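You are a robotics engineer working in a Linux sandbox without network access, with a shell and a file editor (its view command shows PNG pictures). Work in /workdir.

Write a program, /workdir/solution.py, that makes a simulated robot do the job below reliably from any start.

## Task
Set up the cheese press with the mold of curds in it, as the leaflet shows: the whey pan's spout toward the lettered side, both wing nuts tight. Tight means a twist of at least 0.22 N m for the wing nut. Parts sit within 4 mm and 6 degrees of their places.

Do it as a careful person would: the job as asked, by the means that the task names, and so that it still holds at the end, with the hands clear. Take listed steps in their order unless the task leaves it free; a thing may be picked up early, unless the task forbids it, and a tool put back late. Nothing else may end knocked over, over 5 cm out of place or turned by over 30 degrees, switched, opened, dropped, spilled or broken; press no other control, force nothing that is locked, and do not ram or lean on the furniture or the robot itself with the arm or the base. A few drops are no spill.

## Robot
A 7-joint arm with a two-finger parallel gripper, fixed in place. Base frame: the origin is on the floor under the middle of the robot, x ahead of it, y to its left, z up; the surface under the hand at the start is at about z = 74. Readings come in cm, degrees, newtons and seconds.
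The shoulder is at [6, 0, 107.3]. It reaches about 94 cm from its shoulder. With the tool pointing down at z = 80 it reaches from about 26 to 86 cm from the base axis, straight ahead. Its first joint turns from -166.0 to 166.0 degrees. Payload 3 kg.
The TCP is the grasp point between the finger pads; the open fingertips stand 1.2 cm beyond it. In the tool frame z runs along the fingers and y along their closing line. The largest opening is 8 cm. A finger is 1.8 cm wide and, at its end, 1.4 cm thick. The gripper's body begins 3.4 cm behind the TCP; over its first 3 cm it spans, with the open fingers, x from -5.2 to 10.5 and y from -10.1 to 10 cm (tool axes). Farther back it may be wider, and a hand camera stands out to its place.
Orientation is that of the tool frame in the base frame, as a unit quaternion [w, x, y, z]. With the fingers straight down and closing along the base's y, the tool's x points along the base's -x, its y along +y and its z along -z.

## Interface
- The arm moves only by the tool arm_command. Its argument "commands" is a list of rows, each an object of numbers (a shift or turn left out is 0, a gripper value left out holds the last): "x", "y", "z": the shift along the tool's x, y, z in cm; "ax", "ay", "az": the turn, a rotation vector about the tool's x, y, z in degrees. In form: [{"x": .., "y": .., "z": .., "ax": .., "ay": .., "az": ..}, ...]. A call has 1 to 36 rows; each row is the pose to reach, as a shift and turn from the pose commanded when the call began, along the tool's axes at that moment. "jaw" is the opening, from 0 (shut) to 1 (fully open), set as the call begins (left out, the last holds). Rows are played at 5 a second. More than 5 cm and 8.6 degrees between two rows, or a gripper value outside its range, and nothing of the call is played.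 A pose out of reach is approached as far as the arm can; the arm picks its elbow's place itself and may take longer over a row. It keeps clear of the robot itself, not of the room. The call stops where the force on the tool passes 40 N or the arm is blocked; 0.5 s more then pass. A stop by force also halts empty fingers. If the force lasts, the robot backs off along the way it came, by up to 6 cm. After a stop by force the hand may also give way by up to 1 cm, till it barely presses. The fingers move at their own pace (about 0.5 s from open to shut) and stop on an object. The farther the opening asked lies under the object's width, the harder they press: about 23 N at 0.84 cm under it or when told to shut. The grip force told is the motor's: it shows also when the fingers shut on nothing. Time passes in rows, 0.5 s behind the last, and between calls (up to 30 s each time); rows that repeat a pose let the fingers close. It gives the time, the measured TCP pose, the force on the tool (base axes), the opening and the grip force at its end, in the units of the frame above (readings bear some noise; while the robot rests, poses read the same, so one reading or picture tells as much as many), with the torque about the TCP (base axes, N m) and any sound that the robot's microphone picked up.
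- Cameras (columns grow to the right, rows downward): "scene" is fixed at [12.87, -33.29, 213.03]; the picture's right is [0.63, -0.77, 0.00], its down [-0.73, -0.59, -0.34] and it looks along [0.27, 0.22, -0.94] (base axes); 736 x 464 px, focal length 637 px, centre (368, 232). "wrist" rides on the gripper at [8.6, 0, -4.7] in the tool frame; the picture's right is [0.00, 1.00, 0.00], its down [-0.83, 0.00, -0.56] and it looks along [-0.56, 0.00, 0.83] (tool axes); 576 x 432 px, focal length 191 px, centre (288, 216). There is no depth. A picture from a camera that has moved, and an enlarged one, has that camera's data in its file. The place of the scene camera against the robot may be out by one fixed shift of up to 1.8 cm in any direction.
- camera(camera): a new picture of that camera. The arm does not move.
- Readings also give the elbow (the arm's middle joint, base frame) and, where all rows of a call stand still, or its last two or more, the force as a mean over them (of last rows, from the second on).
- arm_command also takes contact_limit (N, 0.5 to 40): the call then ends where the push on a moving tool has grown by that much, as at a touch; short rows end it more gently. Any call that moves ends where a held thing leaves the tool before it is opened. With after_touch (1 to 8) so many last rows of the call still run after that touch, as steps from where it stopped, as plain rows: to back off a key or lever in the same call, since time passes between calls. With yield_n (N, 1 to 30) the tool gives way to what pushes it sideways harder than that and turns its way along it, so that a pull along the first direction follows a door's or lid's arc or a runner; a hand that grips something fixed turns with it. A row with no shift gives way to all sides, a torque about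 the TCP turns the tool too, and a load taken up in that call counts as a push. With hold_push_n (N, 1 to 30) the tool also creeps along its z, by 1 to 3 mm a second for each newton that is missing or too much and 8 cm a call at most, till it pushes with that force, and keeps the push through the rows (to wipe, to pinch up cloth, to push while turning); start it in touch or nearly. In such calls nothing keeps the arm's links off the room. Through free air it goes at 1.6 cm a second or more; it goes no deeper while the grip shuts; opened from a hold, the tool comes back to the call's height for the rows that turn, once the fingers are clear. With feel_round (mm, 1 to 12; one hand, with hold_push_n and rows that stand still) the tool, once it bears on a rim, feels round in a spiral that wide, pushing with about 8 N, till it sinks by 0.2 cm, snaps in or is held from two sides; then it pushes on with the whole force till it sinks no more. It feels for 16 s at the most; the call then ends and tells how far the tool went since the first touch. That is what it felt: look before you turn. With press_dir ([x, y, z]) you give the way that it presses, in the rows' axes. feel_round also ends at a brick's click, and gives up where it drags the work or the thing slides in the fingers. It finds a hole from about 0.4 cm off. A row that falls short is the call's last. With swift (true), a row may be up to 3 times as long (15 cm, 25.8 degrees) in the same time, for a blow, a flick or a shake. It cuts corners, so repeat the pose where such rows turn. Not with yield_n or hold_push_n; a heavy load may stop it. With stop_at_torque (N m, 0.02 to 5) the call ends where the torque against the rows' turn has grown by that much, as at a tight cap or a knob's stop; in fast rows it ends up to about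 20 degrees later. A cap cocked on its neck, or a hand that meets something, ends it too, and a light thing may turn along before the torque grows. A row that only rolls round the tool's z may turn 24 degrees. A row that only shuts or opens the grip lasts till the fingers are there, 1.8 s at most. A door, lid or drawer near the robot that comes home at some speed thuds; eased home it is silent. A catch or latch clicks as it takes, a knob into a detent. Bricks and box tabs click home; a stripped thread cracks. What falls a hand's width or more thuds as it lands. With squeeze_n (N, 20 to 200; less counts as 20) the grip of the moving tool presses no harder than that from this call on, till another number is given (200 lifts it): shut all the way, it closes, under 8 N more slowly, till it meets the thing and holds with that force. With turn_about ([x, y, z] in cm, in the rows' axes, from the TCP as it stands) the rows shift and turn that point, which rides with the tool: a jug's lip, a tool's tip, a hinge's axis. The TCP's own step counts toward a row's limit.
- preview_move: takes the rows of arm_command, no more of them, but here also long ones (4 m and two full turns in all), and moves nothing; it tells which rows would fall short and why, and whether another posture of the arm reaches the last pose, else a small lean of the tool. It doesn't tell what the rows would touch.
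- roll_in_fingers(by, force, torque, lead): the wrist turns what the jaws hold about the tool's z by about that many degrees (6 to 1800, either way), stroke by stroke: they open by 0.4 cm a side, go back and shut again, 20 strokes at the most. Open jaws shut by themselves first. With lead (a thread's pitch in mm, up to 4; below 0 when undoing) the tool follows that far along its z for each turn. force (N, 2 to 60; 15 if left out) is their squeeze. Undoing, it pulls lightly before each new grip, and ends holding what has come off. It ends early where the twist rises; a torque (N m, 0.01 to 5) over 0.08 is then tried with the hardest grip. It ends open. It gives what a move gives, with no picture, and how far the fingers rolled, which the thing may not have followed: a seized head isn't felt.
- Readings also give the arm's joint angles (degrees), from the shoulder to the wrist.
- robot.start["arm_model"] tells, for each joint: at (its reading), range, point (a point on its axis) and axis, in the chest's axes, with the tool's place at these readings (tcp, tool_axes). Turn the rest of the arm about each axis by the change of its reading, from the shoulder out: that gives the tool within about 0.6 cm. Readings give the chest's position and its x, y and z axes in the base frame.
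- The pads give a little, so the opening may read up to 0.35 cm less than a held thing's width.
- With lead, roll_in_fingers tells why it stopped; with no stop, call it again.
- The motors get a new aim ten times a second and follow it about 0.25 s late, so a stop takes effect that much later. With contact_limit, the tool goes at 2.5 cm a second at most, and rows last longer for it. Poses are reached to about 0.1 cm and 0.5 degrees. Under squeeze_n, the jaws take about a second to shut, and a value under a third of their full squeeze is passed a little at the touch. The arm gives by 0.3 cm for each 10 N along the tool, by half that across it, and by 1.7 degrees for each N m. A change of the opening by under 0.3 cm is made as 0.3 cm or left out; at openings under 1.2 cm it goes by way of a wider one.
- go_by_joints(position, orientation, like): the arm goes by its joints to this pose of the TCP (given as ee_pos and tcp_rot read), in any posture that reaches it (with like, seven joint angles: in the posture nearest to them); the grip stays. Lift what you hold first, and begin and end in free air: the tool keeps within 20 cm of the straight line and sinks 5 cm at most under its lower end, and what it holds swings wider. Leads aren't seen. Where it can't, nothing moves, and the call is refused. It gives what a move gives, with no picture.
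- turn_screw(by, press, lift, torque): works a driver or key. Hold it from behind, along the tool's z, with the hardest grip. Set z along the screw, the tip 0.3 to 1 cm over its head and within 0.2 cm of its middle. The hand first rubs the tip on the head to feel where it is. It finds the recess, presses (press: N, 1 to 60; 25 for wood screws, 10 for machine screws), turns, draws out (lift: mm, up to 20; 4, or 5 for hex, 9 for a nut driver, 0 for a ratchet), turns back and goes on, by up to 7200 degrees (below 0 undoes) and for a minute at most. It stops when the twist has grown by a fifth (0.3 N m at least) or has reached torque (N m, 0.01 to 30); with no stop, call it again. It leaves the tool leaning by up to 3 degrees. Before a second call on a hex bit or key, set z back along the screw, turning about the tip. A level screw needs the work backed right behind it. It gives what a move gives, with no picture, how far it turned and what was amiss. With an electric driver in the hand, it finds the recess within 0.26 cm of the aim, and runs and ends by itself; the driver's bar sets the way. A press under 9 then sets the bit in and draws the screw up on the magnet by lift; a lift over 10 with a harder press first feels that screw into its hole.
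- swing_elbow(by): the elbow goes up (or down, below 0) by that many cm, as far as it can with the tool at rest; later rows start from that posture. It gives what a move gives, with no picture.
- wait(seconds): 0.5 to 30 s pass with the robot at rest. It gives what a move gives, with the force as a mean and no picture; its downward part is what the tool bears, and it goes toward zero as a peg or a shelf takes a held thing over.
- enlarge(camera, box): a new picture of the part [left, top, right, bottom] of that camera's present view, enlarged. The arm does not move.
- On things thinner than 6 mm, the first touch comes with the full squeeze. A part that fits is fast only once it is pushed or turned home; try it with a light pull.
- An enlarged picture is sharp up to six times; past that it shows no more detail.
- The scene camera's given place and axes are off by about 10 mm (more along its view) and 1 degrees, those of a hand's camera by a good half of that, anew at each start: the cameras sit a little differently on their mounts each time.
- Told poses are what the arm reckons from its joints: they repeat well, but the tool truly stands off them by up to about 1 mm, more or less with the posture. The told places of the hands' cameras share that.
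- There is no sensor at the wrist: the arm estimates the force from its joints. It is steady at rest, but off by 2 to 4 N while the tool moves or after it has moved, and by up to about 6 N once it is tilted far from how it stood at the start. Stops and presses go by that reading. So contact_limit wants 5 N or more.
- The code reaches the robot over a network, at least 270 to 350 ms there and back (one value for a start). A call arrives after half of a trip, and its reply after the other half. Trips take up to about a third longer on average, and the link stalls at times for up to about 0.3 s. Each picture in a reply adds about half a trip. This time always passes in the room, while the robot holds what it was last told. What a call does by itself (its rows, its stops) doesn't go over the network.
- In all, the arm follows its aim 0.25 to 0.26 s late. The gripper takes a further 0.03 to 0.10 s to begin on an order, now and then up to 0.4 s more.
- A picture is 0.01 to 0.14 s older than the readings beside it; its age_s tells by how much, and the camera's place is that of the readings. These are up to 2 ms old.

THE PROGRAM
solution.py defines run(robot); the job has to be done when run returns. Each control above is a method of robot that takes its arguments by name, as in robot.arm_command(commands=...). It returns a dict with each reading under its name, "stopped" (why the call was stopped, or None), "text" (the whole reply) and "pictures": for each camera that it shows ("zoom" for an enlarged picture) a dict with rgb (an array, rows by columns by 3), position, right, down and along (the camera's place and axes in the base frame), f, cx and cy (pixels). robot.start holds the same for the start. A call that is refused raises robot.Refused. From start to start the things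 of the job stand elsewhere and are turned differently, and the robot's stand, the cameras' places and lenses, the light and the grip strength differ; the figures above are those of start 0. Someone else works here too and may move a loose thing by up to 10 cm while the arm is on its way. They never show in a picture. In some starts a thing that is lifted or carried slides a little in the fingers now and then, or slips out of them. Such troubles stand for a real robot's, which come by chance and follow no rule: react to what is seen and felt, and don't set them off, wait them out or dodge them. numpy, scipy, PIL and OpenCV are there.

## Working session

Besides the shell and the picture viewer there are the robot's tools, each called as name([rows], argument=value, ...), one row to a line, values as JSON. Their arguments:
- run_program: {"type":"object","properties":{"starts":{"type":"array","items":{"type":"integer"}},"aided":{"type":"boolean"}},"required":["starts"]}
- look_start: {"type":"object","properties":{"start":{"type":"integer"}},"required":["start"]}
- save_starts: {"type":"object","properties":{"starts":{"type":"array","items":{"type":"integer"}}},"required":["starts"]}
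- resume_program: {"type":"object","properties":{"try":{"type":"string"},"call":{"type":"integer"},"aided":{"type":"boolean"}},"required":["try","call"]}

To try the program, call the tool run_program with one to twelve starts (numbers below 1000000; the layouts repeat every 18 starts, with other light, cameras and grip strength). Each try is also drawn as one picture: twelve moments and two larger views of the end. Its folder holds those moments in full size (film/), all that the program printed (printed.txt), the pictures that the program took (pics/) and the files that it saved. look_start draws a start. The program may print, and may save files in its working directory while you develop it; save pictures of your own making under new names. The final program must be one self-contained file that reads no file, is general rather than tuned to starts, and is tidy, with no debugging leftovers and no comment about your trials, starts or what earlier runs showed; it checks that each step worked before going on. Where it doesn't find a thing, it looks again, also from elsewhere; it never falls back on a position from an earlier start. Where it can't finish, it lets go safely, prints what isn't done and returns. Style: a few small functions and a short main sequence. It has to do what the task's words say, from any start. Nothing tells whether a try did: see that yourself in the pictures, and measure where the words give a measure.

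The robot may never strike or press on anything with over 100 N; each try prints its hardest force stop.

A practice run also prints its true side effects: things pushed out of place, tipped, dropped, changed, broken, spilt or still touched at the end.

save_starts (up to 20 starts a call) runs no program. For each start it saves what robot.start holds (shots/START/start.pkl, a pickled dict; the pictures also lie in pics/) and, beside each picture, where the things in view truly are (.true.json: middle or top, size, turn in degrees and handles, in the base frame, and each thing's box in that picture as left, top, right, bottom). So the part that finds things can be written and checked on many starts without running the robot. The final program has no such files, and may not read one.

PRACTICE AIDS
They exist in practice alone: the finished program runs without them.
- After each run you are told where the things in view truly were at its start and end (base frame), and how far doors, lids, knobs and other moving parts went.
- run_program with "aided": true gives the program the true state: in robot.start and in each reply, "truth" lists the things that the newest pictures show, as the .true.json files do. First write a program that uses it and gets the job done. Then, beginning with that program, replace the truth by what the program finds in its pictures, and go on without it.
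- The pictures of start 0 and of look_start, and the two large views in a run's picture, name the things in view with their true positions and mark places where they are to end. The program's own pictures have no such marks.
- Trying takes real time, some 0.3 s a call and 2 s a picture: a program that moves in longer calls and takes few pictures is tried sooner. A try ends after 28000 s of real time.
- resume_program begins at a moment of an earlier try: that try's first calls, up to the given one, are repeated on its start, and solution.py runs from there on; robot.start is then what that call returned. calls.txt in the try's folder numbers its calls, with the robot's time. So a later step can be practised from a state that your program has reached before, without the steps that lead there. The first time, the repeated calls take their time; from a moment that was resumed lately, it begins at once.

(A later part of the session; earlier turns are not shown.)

```bash
cd /workdir && cat dev/src/10_geometry.py dev/src/20_parts.py
```

```text
"""Sets up the cheese press as its leaflet shows and tightens both wing nuts.

The press and its parts are found by fitting their shapes to the pictures of the hand's camera. Each part is taken
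with the grip that leaves the arm most room, seen again in the fingers, let down by touch and seen in its place.
A step that does not work out is repeated from what the camera then shows.
"""
import collections
import contextlib
import functools
import itertools
from dataclasses import dataclass, replace

import cv2
import numpy as np
from scipy.optimize import least_squares
from scipy.spatial import ConvexHull, cKDTree
from scipy.spatial.transform import Rotation

# ---------------------------------------------------------------- poses (4 x 4, cm, degrees)


def pose(x=0.0, y=0.0, z=0.0, rx=0.0, ry=0.0, rz=0.0):
    """A shift and a rotation vector as a pose."""
    t = np.eye(4)
    t[:3, :3] = Rotation.from_rotvec([rx, ry, rz], degrees=True).as_matrix()
    t[:3, 3] = x, y, z
    return t


def unpose(t):
    return np.r_[t[:3, 3], Rotation.from_matrix(t[:3, :3]).as_rotvec(degrees=True)]


def inv(t):
    return np.linalg.inv(t)


def apply(t, points):
    return np.asarray(points, float) @ t[:3, :3].T + t[:3, 3]


def unit(v):
    return v / (np.linalg.norm(v, axis=-1, keepdims=True) + 1e-12)


def heading(v):
    return np.degrees(np.arctan2(v[1], v[0]))


def wrap(angle, period=360):
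    return (angle + period / 2) % period - period / 2


def near(a, b, shift, turn):
    step = unpose(inv(a) @ b)
    return np.linalg.norm(step[:3]) < shift and np.linalg.norm(step[3:]) < turn


def apart(a, b):
    return np.linalg.norm(a[:2, 3] - b[:2, 3])


def raised(at, by):
    return pose(z=by) @ at


# ---------------------------------------------------------------- shapes


def hull(points):
    """Vertices and outward triangles of a convex solid."""
    points = np.array(points, float)
    solid = ConvexHull(points)
    faces = solid.simplices.copy()
    a, b, c = points[faces].transpose(1, 0, 2)
    flipped = np.sum(np.cross(b - a, c - a) * solid.equations[:, :3], axis=1) < 0
    faces[flipped] = faces[flipped, ::-1]
    return points, faces


def block(xs, ys, zs, chamfer=0.0):
    corners = np.array(list(itertools.product(xs, ys, zs)), float)
    inward = chamfer * np.sign(corners.mean(axis=0) - corners)
    return hull(np.vstack([corners + inward * keep for keep in 1 - np.eye(3)]) if chamfer else corners)


def lathe(profile, sides=40, x=0.0):
    """A (radius, z) profile, outside going up, turned round the z axis; four sides make it square."""
    turn = (np.arange(sides) + 0.5) * 2 * np.pi / sides
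    grow = 2 ** 0.5 if sides == 4 else 1
    points = [(x + grow * r * np.cos(a), grow * r * np.sin(a), z) for r, z in profile for a in turn]
    faces = []
    for ring, k in itertools.product(range(0, len(points) - sides, sides), range(sides)):
        a, b = ring + k, ring + (k + 1) % sides
        faces += [(a, b, b + sides), (a, b + sides, a + sides)]
    return np.array(points), np.array(faces)


class Shape:
    """A triangle mesh that knows which of its edges can show in a picture."""

    def __init__(self, *pieces):
        starts = np.cumsum([0] + [len(points) for points, _ in pieces])
        self.points = np.vstack([points for points, _ in pieces])
        faces = np.vstack([faces + start for (_, faces), start in zip(pieces, starts)])
        a, b, c = self.points[faces].transpose(1, 0, 2)
        normals = np.cross(b - a, c - a)
        real = np.linalg.norm(normals, axis=1) > 1e-9
        self.faces, normals = faces[real], unit(normals[real])
        sides = {}
        for face, normal in zip(self.faces, normals):
            for edge in itertools.combinations(sorted(face), 2):
                sides.setdefault(edge, []).append(normal)
        sides = {edge: n for edge, n in sides.items() if len(n) == 2 and n[0] @ n[1] < 0.9999}
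        self.edges, self.normals = np.array(list(sides)), np.array(list(sides.values()))
        self.sharp = np.sum(self.normals[:, 0] * self.normals[:, 1], axis=1) < 0.5
        self.low, self.high = self.points.min(axis=0), self.points.max(axis=0)

    def cloud(self):
        """Points on the surface, about 0.6 cm apart."""
        corners = self.points[self.faces]
        areas = np.linalg.norm(np.cross(corners[:, 1] - corners[:, 0], corners[:, 2] - corners[:, 0]), axis=1)
        random = np.random.default_rng(0)
        picks = random.choice(len(areas), int(8 * areas.sum()), p=areas / areas.sum())
        points = np.einsum('nk,nkj->nj', random.dirichlet([1, 1, 1], len(picks)), corners[picks])
        return points[np.unique(np.round(points / 0.6), axis=0, return_index=True)[1]]

    def outline(self, eye):
        """The end points' indices of the contours and creases that face an eye."""
        facing = np.einsum('eij,ej->ei', self.normals, eye - self.points[self.edges[:, 0]]) > 0
        return self.edges[(facing[:, 0] != facing[:, 1]) | (self.sharp & facing.all(axis=1))]

    def hides(self, eye, points):
        """Which of the points the shape hides from an eye."""
        a, b, c = (self.points[self.faces] - eye).transpose(1, 0, 2)
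        volume = np.sum(a * np.cross(b, c), axis=1)
        a, b, c, volume = (v[volume < 0] for v in (a, b, c, volume))
        rays = points - eye
        rays = rays - 0.08 * unit(rays)
        u, v, w = (rays @ np.cross(p, q).T for p, q in ((a, b), (b, c), (c, a)))
        return ((u <= 0) & (v <= 0) & (w <= 0) & (u + v + w < volume)).any(axis=1)


# ---------------------------------------------------------------- the things of the job
# Each frame has its origin under the thing's middle. In the press's frame the rods stand on the
# x axis, and the lettered side, the one with the two short cleats, faces -y, as the pan's spout does.

TABLE, SHOULDER = 74.0, np.array([6.0, 0.0])
BOARD, ROD_X, ROD_TOP = 3.38, 9.5, 23.13
PITCH = 0.125


def press_shape():
    cleat = BOARD, BOARD + 0.83
    pieces = [block((-12.96, 12.96), (-7.98, 8.47), (0, BOARD), 0.21), block((-4.48, 4.48), (6.52, 7.47), cleat, 0.16)]
    for s in (-1, 1):
        pieces += [block((s * 6.33, s * 7.27), (-4.47, 4.47), cleat, 0.16),
                   block((s * 3.03, s * 5.47), (-7.28, -6.33), cleat, 0.16),
                   lathe([(0.755, BOARD), (0.755, 4.0), (0, 4.0)], 6, s * ROD_X),
                   lathe([(0.405, 4.0), (0.405, ROD_TOP - 0.23), (0.303, ROD_TOP), (0, ROD_TOP)], 24, s * ROD_X)]
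    return Shape(*pieces)


def pan_shapes():
    """The whole pan, and its spout alone."""
    out = -9.35, -6.05
    spout = [block((-1.35, 1.35), out, (0.2, 0.4))] + [block((s * 1.17, s * 1.36), out, (0.2, 1.2)) for s in (-1, 1)]
    return Shape(lathe([(6.06, 0), (6.06, 1.97), (5.82, 1.97), (5.82, 0.4), (0, 0.4)], 4), *spout), Shape(*spout)


def bar_shape(width, height):
    holes = [lathe([(0.6, height), (0.52, height), (0.52, 0)], 24, s * ROD_X) for s in (-1, 1)]
    return Shape(block((-11.79, 11.79), (-width / 2, width / 2), (0, height)), *holes)


def nut_shape():
    wing = [(0.7, 1.25), (1.41, 2.42), (2.18, 2.42), (2.37, 1.62), (1.94, 0.82), (0.9, 0.45)]
    wings = [hull([(s * x, y, z) for x, z in wing for y in (-0.17, 0.17)]) for s in (-1, 1)]
    return Shape(lathe([(0.43, 0), (1.07, 0), (0.8, 1.25), (0.43, 1.25), (0.43, 0)], 32), *wings)


def on_table(at):
    return pose(*at[:2, 3], TABLE, rz=heading(at[:2, 0]))


def tool_pose(x, y, z, yaw=0.0, tilt=0.0):
    """Fingers down, the camera's side toward yaw; a positive tilt raises the camera's side."""
    return pose(x, y, z, rz=yaw) @ pose(rx=180) @ pose(ry=tilt)


@dataclass(eq=False)
class Grip:
    """A way to take a part: to 'seat' it, 'park' it in a better place, 'pinch' it out of a corner or 'rake' it nearer.

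    A fallen part is brought back to a release angle, from which it settles: a light one by a 'turn' in the air, and a
    heavy one by a 'tip' over its edge.
    """
    at: np.ndarray          # the tool in the part's frame
    width: float
    opening: float
    cost: float = 0.0
    use: str = 'seat'
    pull: float = 0.0       # how far the hand draws back in raking, or else from how far back it comes in level
    release: float = 0.0
    becomes: object = None  # the kind that a turn leaves, unless that is the upright one

    def drawn(self, tool, share=1.0):
        return pose(*-share * self.pull * unit(tool[:2, 2]))


def grips(width, opening, places, tilts=(0,), yaws=(0,), use='seat', rise=0.0, **more):
    """Each place with each tilt and yaw; rise (cm a degree) keeps a tilted fingertip's corner from dipping."""
    cost = {'park': 1, 'pinch': 4, 'rake': 5 - more.get('pull', 0) / 4, 'tip': more.get('release', 0) / 100}.get(use, 0)
    return [Grip(tool_pose(x, y, z + rise * abs(tilt), yaw, tilt), width, opening,
                 cost + 0.1 * n + abs(tilt - tilts[0]) / 40, use, **more)
            for (n, (x, y, z)), tilt, yaw in itertools.product(enumerate(places), tilts, yaws)]


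def pinches(opening):
    """Rough grips from all sides for a small fallen part, which shifts in them as they shut."""
    return grips(0, opening, [(0, 0, 1.45)], (0, 20, 35), range(0, 360, 30), 'pinch', 0.008)


def bar_grips(width, height):
    """The tilt shows the camera one hole and keeps the camera over that hole's rod."""
    found = grips(width, width + 2.0, [(x, 0, height) for x in (0.5, 1.5, 2.5)], (18, 26))
    found += grips(width, width + 2.4, [(x, 0, height + 0.1) for x in (0, 2.5, -2.5, 4.5, -4.5)],
                   (0, 20, -20, 35), use='park')
    for pull, (behind, z, tilts) in itertools.product((7.5, 4.5), ((1.8, 1.85, (30, 40)), (1.3, 2.4, (48,)))):
        found += grips(0, 7.0, [(x, width / 2 + behind, z) for x in (0, 6, -6)], tilts, (90,), 'rake', pull=pull)
    return found


@dataclass(eq=False)
class Kind:
    name: str
    shape: Shape
    period: int         # the least turn after which it looks the same; 0 if it is round
    tint: tuple         # brightness, redness and blueness against the table's, as logarithms
    level: float        # the height at which its footprint is looked for
    entry: float = 0.0  # how far over its seat its foot first meets something
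    grips: list = ()
    clear: float = 1.0  # the share of its shape's edges that show well
    vivid: float = 1.0  # the same for a close look, against what other parts show there
    squeeze: int = 200
    settle: float = 1.0  # how far it may shift in the fingers without sliding, against a large part
    upright: object = None  # for a fallen part: the kind that it was, and the angle by which it lies tipped toward +y
    angle: float = 0.0

    def turns(self, step=0):
        """The turns that leave it as it is, or with a step those that do not."""
        return np.arange(0, self.period or 1, step) if step else np.arange(0, 360, self.period or 15)

    def resting(self, angle):
        """The pose in which it touches the table when it is tipped by an angle."""
        points = apply(pose(rx=-angle), self.shape.points)
        return pose(0, -(points[:, 1].min() + points[:, 1].max()) / 2, -points[:, 2].min(), rx=-angle)

    def fallen(self, period, angle, ways, clear=1.0):
        shape = Shape((apply(self.resting(angle), self.shape.points), self.shape.faces))
        return replace(self, shape=shape, period=period, level=0.4 * shape.high[2], grips=ways, clear=clear,
                       upright=self, angle=angle)

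    def tipped(self, angle):
        """How a fallen part moves when it is tipped back to an angle."""
        return self.upright.resting(angle) @ inv(self.upright.resting(self.angle))


TAN = 0.1, 0.085, -0.16
PRESS = Kind('press', press_shape(), 360, TAN, 3.0)
LEAFLET = Kind('leaflet', Shape(hull([(x, y + d, z) for x in (-21, 21) for y, z in ((-7.4, 0.15), (7.4, 26.3))
                                      for d in (0, 0.05)])),
               360, (0.2, -0.05, 0.11), 0.0)
PAN_SHAPE, SPOUT = pan_shapes()
PAN = Kind('whey pan', PAN_SHAPE, 360, (0.05, -0.09, 0.18), 1.0, 0.9,
           grips(0.24, 2.0, [(0, 6, 2.25), (2, 6, 2.25), (-2, 6, 2.25), (3.2, -6, 2.25), (-3.2, -6, 2.25)],
                 (0, 12, -12), (0, 180), rise=0.018)
           + grips(0.24, 2.0, [(6, 0, 2), (-6, 0, 2)], (0, 20), (90, 270), use='park'), vivid=0.6)
MOLD = Kind('mold', Shape(lathe([(0, 0), (5.26, 0), (5.26, 8.17), (4.91, 8.17), (4.91, 5.4), (0, 5.4)], 64)),
            0, (0.1, -0.04, 0.07), 4.0, 1.9, grips(0.35, 2.6, [(0, 5.08, 7.6)], (0, 15, 30), (0, 180)), vivid=0.6)
FOLLOWER = Kind('follower disc',
                Shape(lathe([(0, 0), (4.55, 0), (4.8, 0.25), (4.8, 1.48), (1.1, 1.48), (1.1, 3.08), (0.9, 3.28),
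                             (0, 3.28)], 64)),
                0, TAN, 1.2, 2.8, grips(2.2, 4.6, [(0, 0, 3.05)], (0, 12, -12, 24, 36)))
PUSHER = Kind('pusher block',
              Shape(lathe([(0, 3), (1.41, 0), (2.66, 0), (2.7, 0.04), (2.7, 4.28), (2.59, 4.39), (0, 4.39)], 48)),
              0, (-0.65, 0.24, -0.08), 2.2, 1.9, grips(5.4, 7.8, [(0, 0, 3.8)], (0, 12, -12, 24, -24, 36, 48)))
PRESSURE_BAR = Kind('pressure bar', bar_shape(4.18, 1.78), 180, TAN, 1.2, 8.2, bar_grips(4.2, 1.7))
SPRING = Kind('spring', Shape(lathe([(0.72, 0), (0.9, 0), (1.0, 0.13), (1.0, 3.27), (0.72, 3.27), (0.72, 0)], 24)),
              0, (-0.2, -0.05, 0.12), 1.9, 6.4,
              grips(2.0, 4.0, [(0, 0, 3.5)], (0, 12, -12, 24, -24, 36)), 0.85, settle=0.3)
TOP_BAR = Kind('top bar', bar_shape(3.0, 1.59), 180, (-0.6, 0.55, 0.0), 1.0, 3.0, bar_grips(3.0, 1.65))
NUT = Kind('wing nut', nut_shape(), 180, (-0.75, 0.15, -0.42), 1.2, 1.4,
           grips(4.8, 6.8, [(0, 0, 2.0)], yaws=(90,))
           + grips(4.8, 6.8, [(0, 0, 2.0)], (15, -15, 30), (90,), use='park')
           + grips(0.34, 2.4, [(1.7, 0, 2.3)], (0, 15, -15, 30), (0, 180), use='park'), squeeze=20, settle=0.5)
LYING_SPRING = SPRING.fallen(180, 90, grips(2.0, 4.0, [(0, 1.2, 1.65)], (-30,), (90,), 'turn', release=4)
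                             + grips(2.0, 4.0, [(0, 0, 1.6)], (0, 20, 35), (90,), 'park')
                             + grips(3.4, 5.4, [(0, 0, 1.6)], (0, 20, 35), use='park') + pinches(5.6), 0.7)
LYING_NUT = NUT.fallen(360, 110.4, grips(4.8, 6.8, [(0, 0.51, 1.56)], (-28,), (90,), 'turn', release=32)
                       + grips(4.8, 6.8, [(0, 0.52, 1.42)], (0, 12), (90, 270), 'park') + pinches(6.4))
UPTURNED_NUT = NUT.fallen(180, 180,
                          grips(4.8, 6.8, [(0, 0, 1.65)], (-10,), (90,), 'turn', release=158, becomes=LYING_NUT)
                          + grips(4.8, 6.8, [(0, 0, 1.6)], (0, 15, 30), (90,), 'park') + pinches(6.4))
LYING_PUSHER = PUSHER.fallen(360, 90, grips(5.4, 7.8, [(0, 1.2, 3.3)], (-35,), (90,), 'turn')
                             + grips(5.4, 7.8, [(0, 0, 3.3)], (0, 25), (90, 270), 'park'))
UPTURNED_PUSHER = PUSHER.fallen(0, 180, grips(5.4, 7.8, [(0, 0.6, 3.6)], (-30,), (90,), 'turn', release=100,
                                              becomes=LYING_PUSHER)
                                + grips(5.4, 7.8, [(0, 0, 3.8)], (0, 25), use='park'), 0.87)
LYING_MOLD = MOLD.fallen(360, 90, [grip for release in (4, 35) for grip in grips(
    0.5, 2.6, [(5.05, 3.8, 5.26), (-5.05, 3.8, 5.26)], (44, 54), (270,), 'tip', pull=2.5, release=release)])
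FALLEN = [LYING_SPRING, LYING_NUT, UPTURNED_NUT, LYING_PUSHER, UPTURNED_PUSHER, LYING_MOLD]
LARGEST_FIRST = [PAN, MOLD, PRESSURE_BAR, TOP_BAR, FOLLOWER, PUSHER, NUT, NUT, SPRING, SPRING]
ROD_END = Shape(lathe([(0.405, -1.2), (0.405, -0.23), (0.303, 0), (0, 0)], 24))

# The leaflet's steps: each part, and its place along the rods' line and over the table.
STEPS = [(PAN, 0, BOARD), (MOLD, 0, 3.8), (FOLLOWER, 0, 9.15), (PUSHER, 0, 10.63), (PRESSURE_BAR, 0, 15.0),
         (SPRING, -ROD_X, 16.8), (SPRING, ROD_X, 16.8), (TOP_BAR, 0, 20.2), (NUT, -ROD_X, 21.8), (NUT, ROD_X, 21.8)]


@dataclass(eq=False)
class Thing:
    kind: Kind
    at: np.ndarray
    seated: bool = False

    @property
    def points(self):
        return apply(self.at, self.kind.shape.points)


@functools.cache
def hand_shape(opening):
    """The hand as its camera sees it, a little oversize."""
    pieces = [block((-2.1, 2.1), (-10, 10), (-11, -3.4))]
    for s in (-1, 1):
        def corners(profile):
            return [(x, s * (opening / 2 + y), z) for x in (-1.05, 1.05) for y, z in profile]
        pieces += [hull(corners([(-0.05, 1.25), (1.5, 1.25), (1.5, -0.6), (-0.05, -0.6)])),
                   hull(corners([(0.7, -0.4), (1.7, -0.4), (2.9, -2.2), (2.9, -3.5), (1.2, -3.5), (1.2, -2.0)]))]
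    return Shape(*pieces)
```

```bash
cd /workdir && cat dev/src/30_vision.py dev/src/40_find.py; cat dev/build.py
```

```text
# ---------------------------------------------------------------- fitting shapes to pictures

CAMERA = pose(8.58, 0, -4.7, ry=-34.2) @ pose(rz=90)
LEVEL = np.array([1.0, 1.0, 0, 0, 0, 1.0])


class View:
    """A picture of the hand's camera; `at` is the camera's pose once its mount's error is taken out."""

    def __init__(self, picture, mount, opening):
        self.rgb, self.f = picture['rgb'], picture['f']
        self.centre = np.array([picture['cx'], picture['cy']]) - 0.5
        self.size = np.array(self.rgb.shape[1::-1])
        self.told = pose(*picture['position'])
        axes = np.array([picture['right'], picture['down'], picture['along']]).T
        self.told[:3, :3] = Rotation.from_matrix(axes).as_matrix()
        self.at, self.tool = self.told @ mount, self.told @ inv(CAMERA)
        self.hand = hand_shape(round(opening, 1))

    def project(self, points):
        return self.f * points[..., :2] / np.maximum(points[..., 2:], 0.1) + self.centre

    def pixels(self, points):
        return self.project(apply(inv(self.at), points))

    def shows(self, pixels, border=3):
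        return ((pixels > border) & (pixels < self.size - 1 - border)).all(axis=-1)

    def scale(self, point):
        """Pixels per cm at a point."""
        return self.f / max(apply(inv(self.at), point)[2], 3)

    def edges(self, shape, at, others=(), count=400):
        """Points along the shape's visible edges, and the edges' directions, in the shape's frame."""
        eye, to_camera = self.at[:3, 3], inv(self.at) @ at
        ends = shape.points[shape.outline(apply(inv(at), eye))]
        lengths = np.linalg.norm(ends[:, 1] - ends[:, 0], axis=1)
        marks = (np.arange(3 * count) + 0.5) * lengths.sum() / (3 * count)
        k = np.searchsorted(np.cumsum(lengths), marks)
        along = unit(ends[k, 1] - ends[k, 0])
        points = ends[k, 1] - along * (np.cumsum(lengths)[k] - marks)[:, None]
        seen = self.shows(self.project(apply(to_camera, points)))
        points, along = points[seen], along[seen]
        pixels = self.project(apply(to_camera, points))
        apart = np.unique(np.round(pixels / 2), axis=0, return_index=True)[1]
        apart = np.sort(apart)[::max(1, round(len(apart) / count))]
        points, along = points[apart], along[apart]
        for cover, cover_at in [(shape, at), (self.hand, self.tool), *others]:
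            seen = ~cover.hides(apply(inv(cover_at), eye), apply(inv(cover_at) @ at, points))
            points, along = points[seen], along[seen]
        return points, along

    def lines(self, points, along, at):
        """The pixels of edge points and the edges' normals there."""
        pixels = self.pixels(apply(at, points))
        return pixels, unit(self.pixels(apply(at, points + 0.02 * along)) - pixels)[:, ::-1] * [1, -1]

    def patch(self, pixels, margin):
        """The smoothed part of the picture round some pixels, and the pixel of its corner."""
        corners = pixels.min(axis=0) - margin - 6, pixels.max(axis=0) + margin + 6
        low, high = np.clip(corners, 0, self.size - 1).astype(int)
        part = self.rgb[low[1]:high[1] + 1, low[0]:high[0] + 1]
        return cv2.GaussianBlur(np.sqrt(part + np.float32(10)), (0, 0), 0.8), low

    def nearest_edges(self, pixels, normals, reach):
        """How far along each normal the picture has an edge, and how strong that is (0 to 1)."""
        steps = np.arange(-reach - 1.5, reach + 1.6, 0.5)
        image, corner = self.patch(pixels, reach + 3)
        line = pixels[:, None] - corner + steps[:, None] * normals[:, None]
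        aside = (normals[:, ::-1] * [1.5, -1.5])[:, None]
        profile = sum(sample(image, line + k * aside, cv2.INTER_CUBIC) for k in (-1, 0, 1)) / 3
        slope = np.linalg.norm(profile[:, 2:] - profile[:, :-2], axis=2)
        left, middle, right, steps = slope[:, :-2], slope[:, 1:-1], slope[:, 2:], steps[2:-2]
        peaks = np.where((middle >= left) & (middle >= right), middle, 0)
        best = np.arange(len(pixels)), (peaks * np.exp(-(steps / reach) ** 2)).argmax(axis=1)
        bend = np.minimum(left[best] - 2 * middle[best] + right[best], -1e-6)
        offsets = steps[best[1]] + np.clip(0.25 * (left[best] - right[best]) / bend, -0.25, 0.25)
        return offsets, np.clip((peaks[best] - 0.15) / 0.45, 0, 1)


def edge_field(image, blur):
    """The edges' directions as doubled angles, so that both signs of contrast count alike."""
    field, power = np.zeros((*image.shape[:2], 2), np.float32), 0.1
    for channel in range(3):
        gx, gy = (cv2.Sobel(image[..., channel], cv2.CV_32F, *order, scale=1 / 8) for order in ((1, 0), (0, 1)))
        field[..., 0] += gx * gx - gy * gy
        field[..., 1] += 2 * gx * gy
        power += gx * gx + gy * gy
    field *= (max(blur, 1.5) / power)[..., None]
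    return cv2.GaussianBlur(field, (0, 0), blur, dst=field)


def sample(image, pixels, method=cv2.INTER_LINEAR):
    return cv2.remap(image, pixels.astype(np.float32), None, method, borderMode=cv2.BORDER_REPLICATE)


def search(shape, at, views, ranges, step, others=(), pivot=None):
    """The best pose on a grid of shifts (cm) and turns (degrees) in the pivot's frame."""
    pivot = at if pivot is None else pivot
    arm = np.linalg.norm(apply(inv(pivot) @ at, shape.cloud)[:, :2], axis=1).max()
    steps = [step] * 3 + [np.degrees(step / arm)] * 3
    axes = [np.linspace(-r, r, 2 * int(np.ceil(r / s)) + 1) for r, s in zip(ranges, steps)]
    grid = np.array(list(itertools.product(*axes)))
    turns, scores = Rotation.from_rotvec(grid[:, 3:], degrees=True).as_matrix(), np.zeros(len(grid))

    def pixels(view, points, chunk):
        moved = apply(inv(pivot) @ at, points) @ turns[chunk].transpose(0, 2, 1) + grid[chunk, None, :3]
        return view.pixels(apply(pivot, moved))

    for view in views:
        points, along = view.edges(shape, at, others, 160)
        if len(points) < 10:
            continue
        blur = max(0.8, 0.55 * step * view.scale(at[:3, 3]))
        box = list(itertools.product(*zip(points.min(axis=0), points.max(axis=0))))
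        image, corner = view.patch(pixels(view, box, slice(None)).reshape(-1, 2), 3 * blur)
        field = edge_field(image, blur)
        for chunk in np.array_split(np.arange(len(grid)), len(grid) // 500 + 1):
            first = pixels(view, points, chunk)
            tx, ty = np.moveaxis(unit(pixels(view, points + 0.05 * along, chunk) - first), -1, 0)
            found = sample(field, first - corner) * view.shows(first)[..., None]
            scores[chunk] += np.mean(found[..., 0] * (ty * ty - tx * tx) - found[..., 1] * 2 * tx * ty, axis=1)
    return pivot @ pose(*grid[scores.argmax()]) @ inv(pivot) @ at


def fit(shape, at, views, spread=LEVEL, reach=0.3, others=(), pivot=None, mount=None):
    """Pulls the shape's edges onto the pictures' edges. Gives its pose and the share of edges found.

    spread tells how far the pose may be off, in the pivot's frame. With mount, the camera's mount
    error is fitted along with it, and that matrix and the views are updated.
    """
    pivot = at if pivot is None else pivot
    spread = np.r_[spread, np.repeat([1.5, 1.0], 3) * (mount is not None)]
    free, x, start = spread > 0, np.zeros(12), np.eye(4) if mount is None else mount.copy()

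    def arrange(values):
        x[free] = values
        if mount is not None:
            mount[:] = start @ pose(*x[6:])
            for view in views:
                view.at = view.told @ mount
        return pivot @ pose(*x[:6]) @ inv(pivot) @ at

    def misfit(values):
        now, errors = arrange(values), [values / spread[free]]
        for view, points, pixels, normals, weight, span in matches:
            error = 3 * np.sum((view.pixels(apply(now, points)) - pixels) * normals, axis=1) / span
            errors.append(np.sign(error) * np.sqrt(weight * np.log1p(error ** 2)))
        return np.concatenate(errors)

    for share in (1, 0.7, 0.45, 0.3, 0.2, 0.1):
        now, matches, found = arrange(x[free]), [], []
        for view in views:
            points, along = view.edges(shape, now, others)
            if len(points) < 10:
                continue
            scale = view.scale(apply(now, points.mean(axis=0)))
            span = max(2.0, max(share * reach, 0.07) * scale)
            pixels, normals = view.lines(points, along, now)
            offsets, strength = view.nearest_edges(pixels, normals, span)
            targets = pixels + offsets[:, None] * normals
            matches.append((view, points, targets, normals, strength * 60 / len(points), span))
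            found.append(strength * (np.abs(offsets) < max(1.0, 0.045 * scale)))
        if not matches:
            return at, 0.0
        solved = least_squares(misfit, x[free], method='lm', x_scale=spread[free], max_nfev=5 * (free.sum() + 1))
        now = arrange(solved.x)
    return now, float(np.concatenate(found).mean())


def locate(kind, at, views, shift, turn=0.0, others=()):
    """The pose of a level thing that lies within shift (cm) and turn (degrees) of a guess."""
    turn, step = turn * bool(kind.period), max(shift / 7, 0.1)
    at = search(kind.shape, at, views, [shift, shift, 0, 0, 0, turn], step, others)
    if step > 0.15:
        ranges = [2 * step, 2 * step, 0, 0, 0, min(turn, 20 * step)]
        at = search(kind.shape, at, views, ranges, max(step / 3, 0.1), others)
    at, quality = fit(kind.shape, at, views, [1, 1, 0, 0, 0, 5 * bool(kind.period)], 0.15, others)
    return at, quality / kind.clear


def tilt(kind, at, views, others):
    """The same for a thing that may be tilted, from its best level pose."""
    turn = bool(kind.period)
    at = search(kind.shape, at, views, [1.5, 1.5, 0.5, 24, 24, 0], 0.5, others)
    at = search(kind.shape, at, views, [0.5, 0.5, 0.5, 4, 4, 4 * turn], 0.25, others)
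    at, quality = fit(kind.shape, at, views, [1, 1, 1, 5, 5, 5 * turn], 0.3, others)
    return at, quality / kind.clear


# ---------------------------------------------------------------- finding things on the table

CELL = 0.4
CHART = np.dstack(np.meshgrid(np.arange(-30, 115, CELL), np.arange(-80, 110, CELL)))
AWAY = np.linalg.norm(CHART - SHOULDER, axis=2)


def paint(mask, pixels, faces):
    for corners in (16 * pixels[faces].clip(-5000, 5000)).astype(np.int32):
        cv2.fillConvexPoly(mask, corners, 1, shift=4)
    return mask


def silhouette(view, shape, at):
    return paint(np.zeros(view.rgb.shape[:2], np.uint8), view.pixels(apply(at, shape.points)), shape.faces)


def widened(mask, cells):
    return cv2.distanceTransform(np.uint8(mask == 0), cv2.DIST_L2, 5) <= cells


def chart_pixels(view, level):
    return view.pixels(np.dstack([CHART, np.full(AWAY.shape, TABLE + level)]))


def tints(view):
    """The picture's colours, at half its size, against the table's, which is the commonest one near the hand."""
    logs = np.log(cv2.pyrDown(view.rgb) + np.float32(8)) @ np.float32([[1 / 3, 1, 0], [1 / 3, -1, -1], [1 / 3, 0, 1]])
    pixels = chart_pixels(view, 0)
    nearby = view.shows(pixels) & (AWAY > 35) & (AWAY < 80) & (np.linalg.norm(CHART - view.tool[:2, 3], axis=2) < 50)
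    found = sample(logs, pixels / 2)[nearby][::20]
    tree = cKDTree(found[:, 1:])
    commonest = found[tree.query_ball_point(found[:, 1:], 0.02, return_length=True).argmax(), 1:]
    return logs - np.median(found[tree.query_ball_point(commonest, 0.03)], axis=0)


def likeness(colours, tint):
    """How much (0 to 1) the colours are like a tint, or like its blend with the table's."""
    size = np.hypot(*tint[1:])
    share = colours[..., 1:] @ tint[1:] / size ** 2
    aside = np.linalg.norm(colours[..., 1:] - share[..., None] * tint[1:], axis=-1)
    return (np.clip(np.minimum(2 * share - 0.5, 4.5 - 2 * share), 0, 1)
            * np.exp(-(aside / (0.02 + 0.3 * size)) ** 2 - ((colours[..., 0] - tint[0]) / 0.7) ** 4))


def bareness(colours):
    return np.clip(2 - np.linalg.norm(colours[..., 1:], axis=-1) / 0.03, 0, 1) * (np.abs(colours[..., 0] + 0.1) < 0.55)


def main_patch(mask):
    """The convex hull of a mask's largest patch, less its thin runners."""
    outlines = cv2.findContours(np.uint8(mask), cv2.RETR_EXTERNAL, cv2.CHAIN_APPROX_SIMPLE)[0]
    patch = cv2.fillPoly(np.zeros(mask.shape, np.uint8), sorted(outlines, key=cv2.contourArea)[-1:], 1)
    core = cv2.findNonZero(np.uint8(~widened(patch == 0, 6 / CELL)))
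    return mask if core is None else widened(cv2.fillConvexPoly(0 * patch, cv2.convexHull(core), 1), 6.8 / CELL)


def repeats(found, things):
    return sum(t.kind is found.kind and near(t.at, found.at, 1.5, 60 if t.kind.period else np.inf) for t in things)


class Survey:
    """What wide pictures show of the table, apart from the hand and the things that are known."""

    def __init__(self, views, known, top=None):
        self.views, self.known, self.tints = views, [], [tints(view) for view in views]
        self.covers = [silhouette(view, view.hand, view.tool) for view in views]
        self.top = main_patch(cv2.blur(self.chart(bareness, 0), (9, 9)) > 0.7) if top is None else top
        for thing in known:
            self.explain(thing)

    def explain(self, thing):
        self.known.append((thing.kind.shape, thing.at))
        for view, cover in zip(self.views, self.covers):
            cover |= cv2.dilate(silhouette(view, thing.kind.shape, thing.at), np.ones((7, 7)))

    def mean(self, measure, pixels, unseen=0.0, axis=()):
        """A measure of the colours at each picture's pixels, as a mean over the pictures that show them."""
        total, count = 0.01 * unseen, 0.01
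        for view, tint, cover, where in zip(self.views, self.tints, self.covers, pixels):
            shown = view.shows(where) * (sample(cover, where) == 0)
            total, count = total + np.sum(measure(sample(tint, where / 2)) * shown, axis), count + np.sum(shown, axis)
        return np.float32(total / count)

    def chart(self, measure, level, unseen=0.0):
        return self.mean(measure, [chart_pixels(view, level) for view in self.views], unseen)

    def guesses(self, kind):
        """Poses at which a footprint is filled with the kind's colour and has bare table round it."""
        alike = self.chart(lambda colours: likeness(colours, kind.tint), kind.level)
        bare = self.chart(bareness, kind.level, 0.8)
        inland = ~widened(~self.top, (2 + kind.level) / CELL) & (AWAY < 102)
        half, gap = int((np.abs(kind.shape.points[:, :2]).max() * 1.2 + kind.level + 3) / CELL), 0.5 + 0.7 * kind.level
        found, best = [], []
        for turn in kind.turns(5 if half > 30 else 20):
            corners = apply(pose(rz=turn), kind.shape.points)[:, :2] / CELL + half
            inside = paint(np.zeros((2 * half + 1,) * 2, np.uint8), corners, kind.shape.faces)
            ring = widened(inside, (gap + 1.5) / CELL) & ~widened(inside, gap / CELL)
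            score = cv2.filter2D(alike, -1, inside / inside.sum()) * cv2.filter2D(bare, -1, ring / ring.sum()) * inland
            peaks = (score == cv2.dilate(score, np.ones((9, 9)))) & (score > 0.12)
            found += [(value, pose(*place, TABLE, rz=turn)) for value, place in zip(score[peaks], CHART[peaks])]
        found.sort(key=lambda guess: -guess[0])
        same_turn = 45 if half > 30 and kind.period == 360 else np.inf
        for value, at in found[:200]:
            if value > 0.4 * found[0][0] and not any(near(at, other, 3.5, same_turn) for _, other in best):
                best.append((value, at))
        return best[:8]

    def colour_share(self, kind, at):
        cloud = kind.shape.cloud[::len(kind.shape.cloud) // 300 + 1]
        pixels = [view.pixels(apply(at, cloud)) - 1e4 * kind.shape.hides(apply(inv(at), view.at[:3, 3]), cloud)[:, None]
                  for view in self.views]
        return self.mean(lambda colours: likeness(colours, kind.tint), [p[None] for p in pixels], axis=None)

    def judge(self, kind, at, least):
        """The thing that fits best near a guess, and how sure that is (0 to 1)."""
        shift = 6.0 if kind is LEAFLET else 1.0 + 0.4 * kind.level
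        turn = 7 if kind.shape.high[0] > 5 and not kind.upright else 30
        at, quality = locate(kind, at, self.views, shift, turn, self.known)
        return quality * self.colour_share(kind, at) * (quality > least), Thing(kind, at)

    def find(self, kind, least=0.45, fallen=(), refuted=()):
        """The surest thing of a kind that is not yet known, or None. Finds that a close look refuted count less."""
        best, thing = 0.12, None
        for value, at in self.guesses(kind):
            if value ** 0.5 > best:
                lying = [(other, at @ pose(rz=turn)) for other in fallen for turn in other.turns(45)]
                for start in [(kind, at)] + lying:
                    score, found = self.judge(*start, least)
                    score *= value ** 0.5 / 2 ** repeats(found, refuted)
                    if score > best:
                        best, thing = score, found
        if thing:
            self.explain(thing)
        return thing

    def find_askew(self, kind, things, place, height=2.2):
        """The surest thing of a kind that rests on other things, up to some height over a place, or None."""
        others = [(t.kind.shape, t.at) for t in things]

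        def rated(at, quality):
            shown, whole = (sum(len(view.edges(kind.shape, at, covers)[0]) for view in self.views)
                            for covers in (others, ()))
            score = quality * self.colour_share(kind, at) * shown / max(whole, 1)
            return 0.0 if repeats(Thing(kind, at), things) else score, at

        starts = itertools.product((0, -3.4, 3.4), (0, -3.4, 3.4), (0, height / 2, height))
        found = [rated(*locate(kind, place @ pose(*start), self.views, 1.8, 90, others)) for start in starts]
        found += [rated(*tilt(kind, at, self.views, others)) for _, at in sorted(found, key=lambda f: -f[0])[:4]]
        score, at = max(found, key=lambda f: f[0])
        NOTE(' ASKEW', score, at[:3, 3], 'tilt', np.degrees(np.arccos(min(at[2, 2], 1))))
        return Thing(kind, at) if score > 0.25 else None

    def clutter(self):
        """Where something of some size that is no part of the job stands on the table."""
        foreign = np.uint8((self.chart(bareness, 0, 1) < 0.3) & self.top & (AWAY > 55))
        return widened(cv2.erode(foreign, np.ones((9, 9))), 6 / CELL)

    def scenery(self):
        """Points on the clutter, and on walls along the table's far edges."""
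        rim = cv2.findContours(np.uint8(self.top), cv2.RETR_EXTERNAL, cv2.CHAIN_APPROX_NONE)[0][0][::4, 0]
        rim = CHART[rim[:, 1], rim[:, 0]]
        along = np.roll(rim, 2, axis=0) - np.roll(rim, -2, axis=0)
        walls = rim[rim[:, 0] * along[:, 1] > rim[:, 1] * along[:, 0]]
        clutter = CHART[::4, ::4][self.clutter()[::4, ::4]]
        return np.vstack([np.c_[places, np.full(len(places), TABLE + z)] for places, top in ((walls, 70), (clutter, 12))
                          for z in np.arange(0, top, 1.6)])
"""build.py [main.py [checkpoint.pkl]] : solution.py from the sources, with the development hook if a main is given."""
import sys, glob, base64
text = ''.join(open(f).read() for f in sorted(glob.glob('/workdir/dev/src/*.py')))
if len(sys.argv) > 1:
    text += open('/workdir/dev/hook.py').read()
    if len(sys.argv) > 2:
        text += '\nBLOB = %r\n' % base64.b64encode(open(sys.argv[2], 'rb').read())
    text += '\n' + open(sys.argv[1]).read()
else:
    text = ''.join(l for l in text.splitlines(True) if 'NOTE(' not in l)
open('/workdir/solution.py', 'w').write(text)
compile(text, 'solution.py', 'exec')
print(text.count('\n'), 'lines')
```

```bash
cd /workdir && cat dev/hook.py | head -150; grep -n "checkpoint" runs/056_start111/log.txt | tail -30
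```

```text
# ================================================================ development only
import pickle, time, base64, traceback
np.set_printoptions(precision=2, suppress=True, linewidth=200)
DEV = dict(all={}, calls=0, pics=0, truth=None, robot=None, job=None, clock=0)
NAMES = {'cheese press': PRESS, 'whey pan': PAN, 'cheese mold': MOLD, 'follower disc': FOLLOWER, 'pusher block': PUSHER,
         'pressure bar': PRESSURE_BAR, 'press spring': SPRING, 'top bar': TOP_BAR, 'wing nut': NUT}


def NOTE(*a):
    with open('log.txt', 'a') as f:
        f.write(' '.join(str(round(float(v), 2) if isinstance(v, (float, np.floating)) else v) for v in a) + '\n')


def true_pose(t):
    at = pose(*t['centre'][:2], t['foot_top_z'][0], rz=t['yaw'])
    return at @ pose(0, {'cheese press': -0.25, 'whey pan': 1.65}.get(t['name'], 0))


class Spy:
    def __init__(self, robot):
        self._r, self.start, self.Refused = robot, robot.start, robot.Refused
        DEV['truth'] = robot.start.get('truth')

    def __getattr__(self, name):
        def call(**k):
            try:
                r = getattr(self._r, name)(**k)
            except self._r.Refused as e:
                NOTE('   REFUSED', name, e)
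                raise
            DEV['calls'] += 1
            if r.get('truth'):
                DEV['truth'] = r['truth']
                DEV['all'].update({(t['name'], *np.round(t['centre'][:2])): t for t in r['truth']})
            if r.get('pictures'):
                DEV['pics'] += 1
                for p in r['pictures'].values():
                    p['n'] = DEV['pics']
            if 'ee_pos' in r:
                DEV['clock'], DEV['width'] = r['clock'], r['grip_width']
                o = {a: (round(b, 2) if isinstance(b, float) else b) for a, b in k.items() if a not in ('commands', 'position', 'orientation', 'like')}
                d = np.array(list(k['commands'][-1].values())) if 'commands' in k else ''
                NOTE(f"   #{DEV['calls']} {r['clock']:.0f}s", name[:3], len(k.get('commands', [])), d, o or '', '->', np.array(r['ee_pos']), 'F', np.array(r['contact_force']).round(1),
                     'M', np.array(r['moment']), 'w', r['grip_width'], r['finger_force'], np.round(r['joint angles']).astype(int) if name == 'go_by_joints' or len(k.get('commands', [])) > 7 else round(r['joint angles'][6]),
                     (r['stopped'] or '').replace('the force on the tool changed by as much as was asked', 'TOUCH')[:60], [l for l in r['text'].split('\n') if ':' not in l[:45] or 'sound' in l or 'heard' in l] or '')
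            return r
        return call


_view_init = View.__init__
def _vi(self, picture, mount, opening):
    _view_init(self, picture, mount, opening)
    self.n = picture.get('n', 0)
View.__init__ = _vi


def overlay(view, items, name):
    im = np.ascontiguousarray(view.rgb[..., ::-1]).copy()
    for shape, at, others in items:
        pts, _ = view.edges(shape, at, others, 250)
        for u, v in view.pixels(apply(at, pts)):
            cv2.circle(im, (int(u * 16), int(v * 16)), 12, (0, 255, 0), -1, cv2.LINE_AA, 4)
    cv2.imwrite(name, im)


_fit = fit
def fit(shape, at, views, spread=LEVEL, reach=0.3, others=(), pivot=None, mount=None):
    now, q = _fit(shape, at, views, spread, reach, others, pivot, mount)
    if DEV.get('quiet'):
        return now, q
    name = next((n for n, k in NAMES.items() if k.shape is shape or any(f.name == k.name and f.shape is shape for f in FALLEN)), 'other')
    ts = [t for t in DEV['truth'] or [] if t['name'] == name]
    err = ''
    if ts:
        t = min(ts, key=lambda t: np.linalg.norm(true_pose(t)[:3, 3] - now[:3, 3]))
        err = ('err', now[:3, 3] - true_pose(t)[:3, 3], round(wrap(heading(now[:2, 0]) - t['yaw'], NAMES[name].period or 1e-9), 1), 'true tilt', t['tilt'])
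    p = at if pivot is None else pivot
    NOTE(f' fit p{views[-1].n}', name, 'q', q, 'at', now[:3, 3], 'tilt', np.degrees(np.arccos(min(1, now[2, 2]))), 'moved', unpose(inv(p) @ now @ inv(at) @ p), *err,
         *(('mount', unpose(mount)) if mount is not None else ()))
    DEV['ov'] = DEV.get('ov', 0) + 1
    with open('fits.pkl', 'ab') as f:
        pickle.dump(dict(name=name, at=now, n=views[-1].n, width=DEV.get('width', 8), mount=inv(views[-1].told) @ views[-1].at, spread=spread, pivot=p, q=q), f)
    if DEV.get('overlays', q < 0.55): overlay(views[-1], [(shape, now, others)], f"ov{views[-1].n:03d}_{DEV['ov']:03d}_{name.split()[-1]}.jpg")
    return now, q


_sinit = Survey.__init__
def _si(self, views, known, *top):
    DEV['sv'] = DEV.get('sv', 0) + 1
    pickle.dump(dict(views=[dict(jpg=cv2.imencode('.png', v.rgb)[1], told=v.told, at=v.at, f=v.f, centre=v.centre) for v in views], width=DEV.get('width', 8),
                     known=[(t.kind.name, t.at) for t in known], truth=list(DEV['all'].values())), open(f"sv{DEV['sv']}.pkl", 'wb'))
    NOTE(' SURVEY', DEV['sv'])
    _sinit(self, views, known, *top)
Survey.__init__ = _si
_find = Survey.find
def find(self, kind, *a):
    DEV['quiet'] = True
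    thing = _find(self, kind, *a)
    DEV['quiet'] = False
    ts = [true_pose(t) for t in DEV['truth'] or [] if NAMES.get(t['name']) is kind]
    NOTE(' FIND', kind.name, f'LYING{FALLEN.index(thing.kind)}' if thing and thing.kind is not kind else '', *((thing.at[:2, 3], round(heading(thing.at[:2, 0])), 'err', min([np.linalg.norm(t[:2, 3] - thing.at[:2, 3]) for t in ts] + [99.0])) if thing else ('NONE',)), *(['TRUE', [(t['centre'], t['tilt']) for t in DEV['truth'] or [] if NAMES.get(t['name']) is kind], 0] if len(a) > 1 else []))
    return thing
Survey.find = find


def print(*a, _print=print):
    NOTE('!!', DEV['clock'], *a, '| truth', [(t['name'], t['centre'], t['tilt']) for t in DEV['truth'] or [] if t['name'].split()[-1] in str(a) and t['name'] in NAMES])
    _print(*a)


def logged(name):
    inner = getattr(Job, name)
    def outer(self, *a):
        NOTE('>', name, *[f'{x.thing.kind.name} g{x.thing.kind.grips.index(x.grip)} {x.grip.use} cost {x.cost:.1f} sw {x.pick.swivel}' if isinstance(x, Plan) else x.name if isinstance(x, Kind) else '' for x in a])
        r = inner(self, *a)
        if name in ('find_parts', 'put', 'start_nut', 'run_down'):
            checkpoint(self, name + str(sum(t.seated for t in self.things)))
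        return r
    setattr(Job, name, outer)
for _n in 'find_parts run_down reach rake tip park put start_nut recover seek tighten turn_nut withdraw'.split():
    if hasattr(Job, _n): logged(_n)


def checkpoint(job, tag):
    state = dict(mount=job.arm.mount, bias=job.arm.bias, scenery=job.scenery.astype(np.float16), top=np.packbits(job.top), things=[(t.kind.name + (str(FALLEN.index(t.kind)) if t.kind in FALLEN else ''), t.at, t.seated) for t in job.things],
                 held=job.things.index(job.held) if job.held else None, hold=job.hold, calls=DEV['calls'], at=job.arm.at, opening=job.opening,
                 start={k: v for k, v in job.arm.robot.start.items() if k in ('arm_model', 'chest position')}, f=job.arm.lens['f'])
    pickle.dump(state, open(f'cp_{tag}.pkl', 'wb'))
    NOTE('== checkpoint', tag, 'call', DEV['calls'], 'clock', DEV['clock'], 'real', round(time.time() - DEV['t0']))


def restore(robot, blob):
    s = pickle.loads(base64.b64decode(blob))
    reading = robot.wait(seconds=0.5)
    robot.start = {**reading, **s['start'], 'pictures': robot.camera(camera='wrist')['pictures']}
    job = Job(robot)
    job.arm.mount[:], job.arm.bias, job.scenery, job.hold = s['mount'], s['bias'], s['scenery'].astype(float), s['hold']
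    job.top, job.opening = np.unpackbits(s['top'])[:AWAY.size].reshape(AWAY.shape) > 0, s['opening']
    kinds = {k.name: k for k in [*NAMES.values(), LEAFLET]}
    kinds.update({k.name + str(n): k for n, k in enumerate(FALLEN)})
    job.things = [Thing(kinds[n], at, seated) for n, at, seated in s['things']]
    job.press = next(t for t in job.things if t.kind is PRESS)
    job.held = None if s['held'] is None else job.things[s['held']]
    return job


_run = run
def run(robot):
40:== checkpoint find_parts0 call 53 clock 68.5 real 159
78:== checkpoint put1 call 80 clock 144.9 real 216
111:== checkpoint put2 call 106 clock 198.4 real 265
192:== checkpoint put3 call 180 clock 325.8 real 369
267:== checkpoint put4 call 248 clock 463.9 real 479
375:== checkpoint put5 call 339 clock 633.4 real 645
406:== checkpoint put6 call 363 clock 682.4 real 690
437:== checkpoint put7 call 387 clock 726.4 real 732
469:== checkpoint put8 call 412 clock 783.8 real 784
542:== checkpoint start_nut9 call 475 clock 892.6 real 896
632:== checkpoint run_down9 call 541 clock 1033.5 real 1042
```

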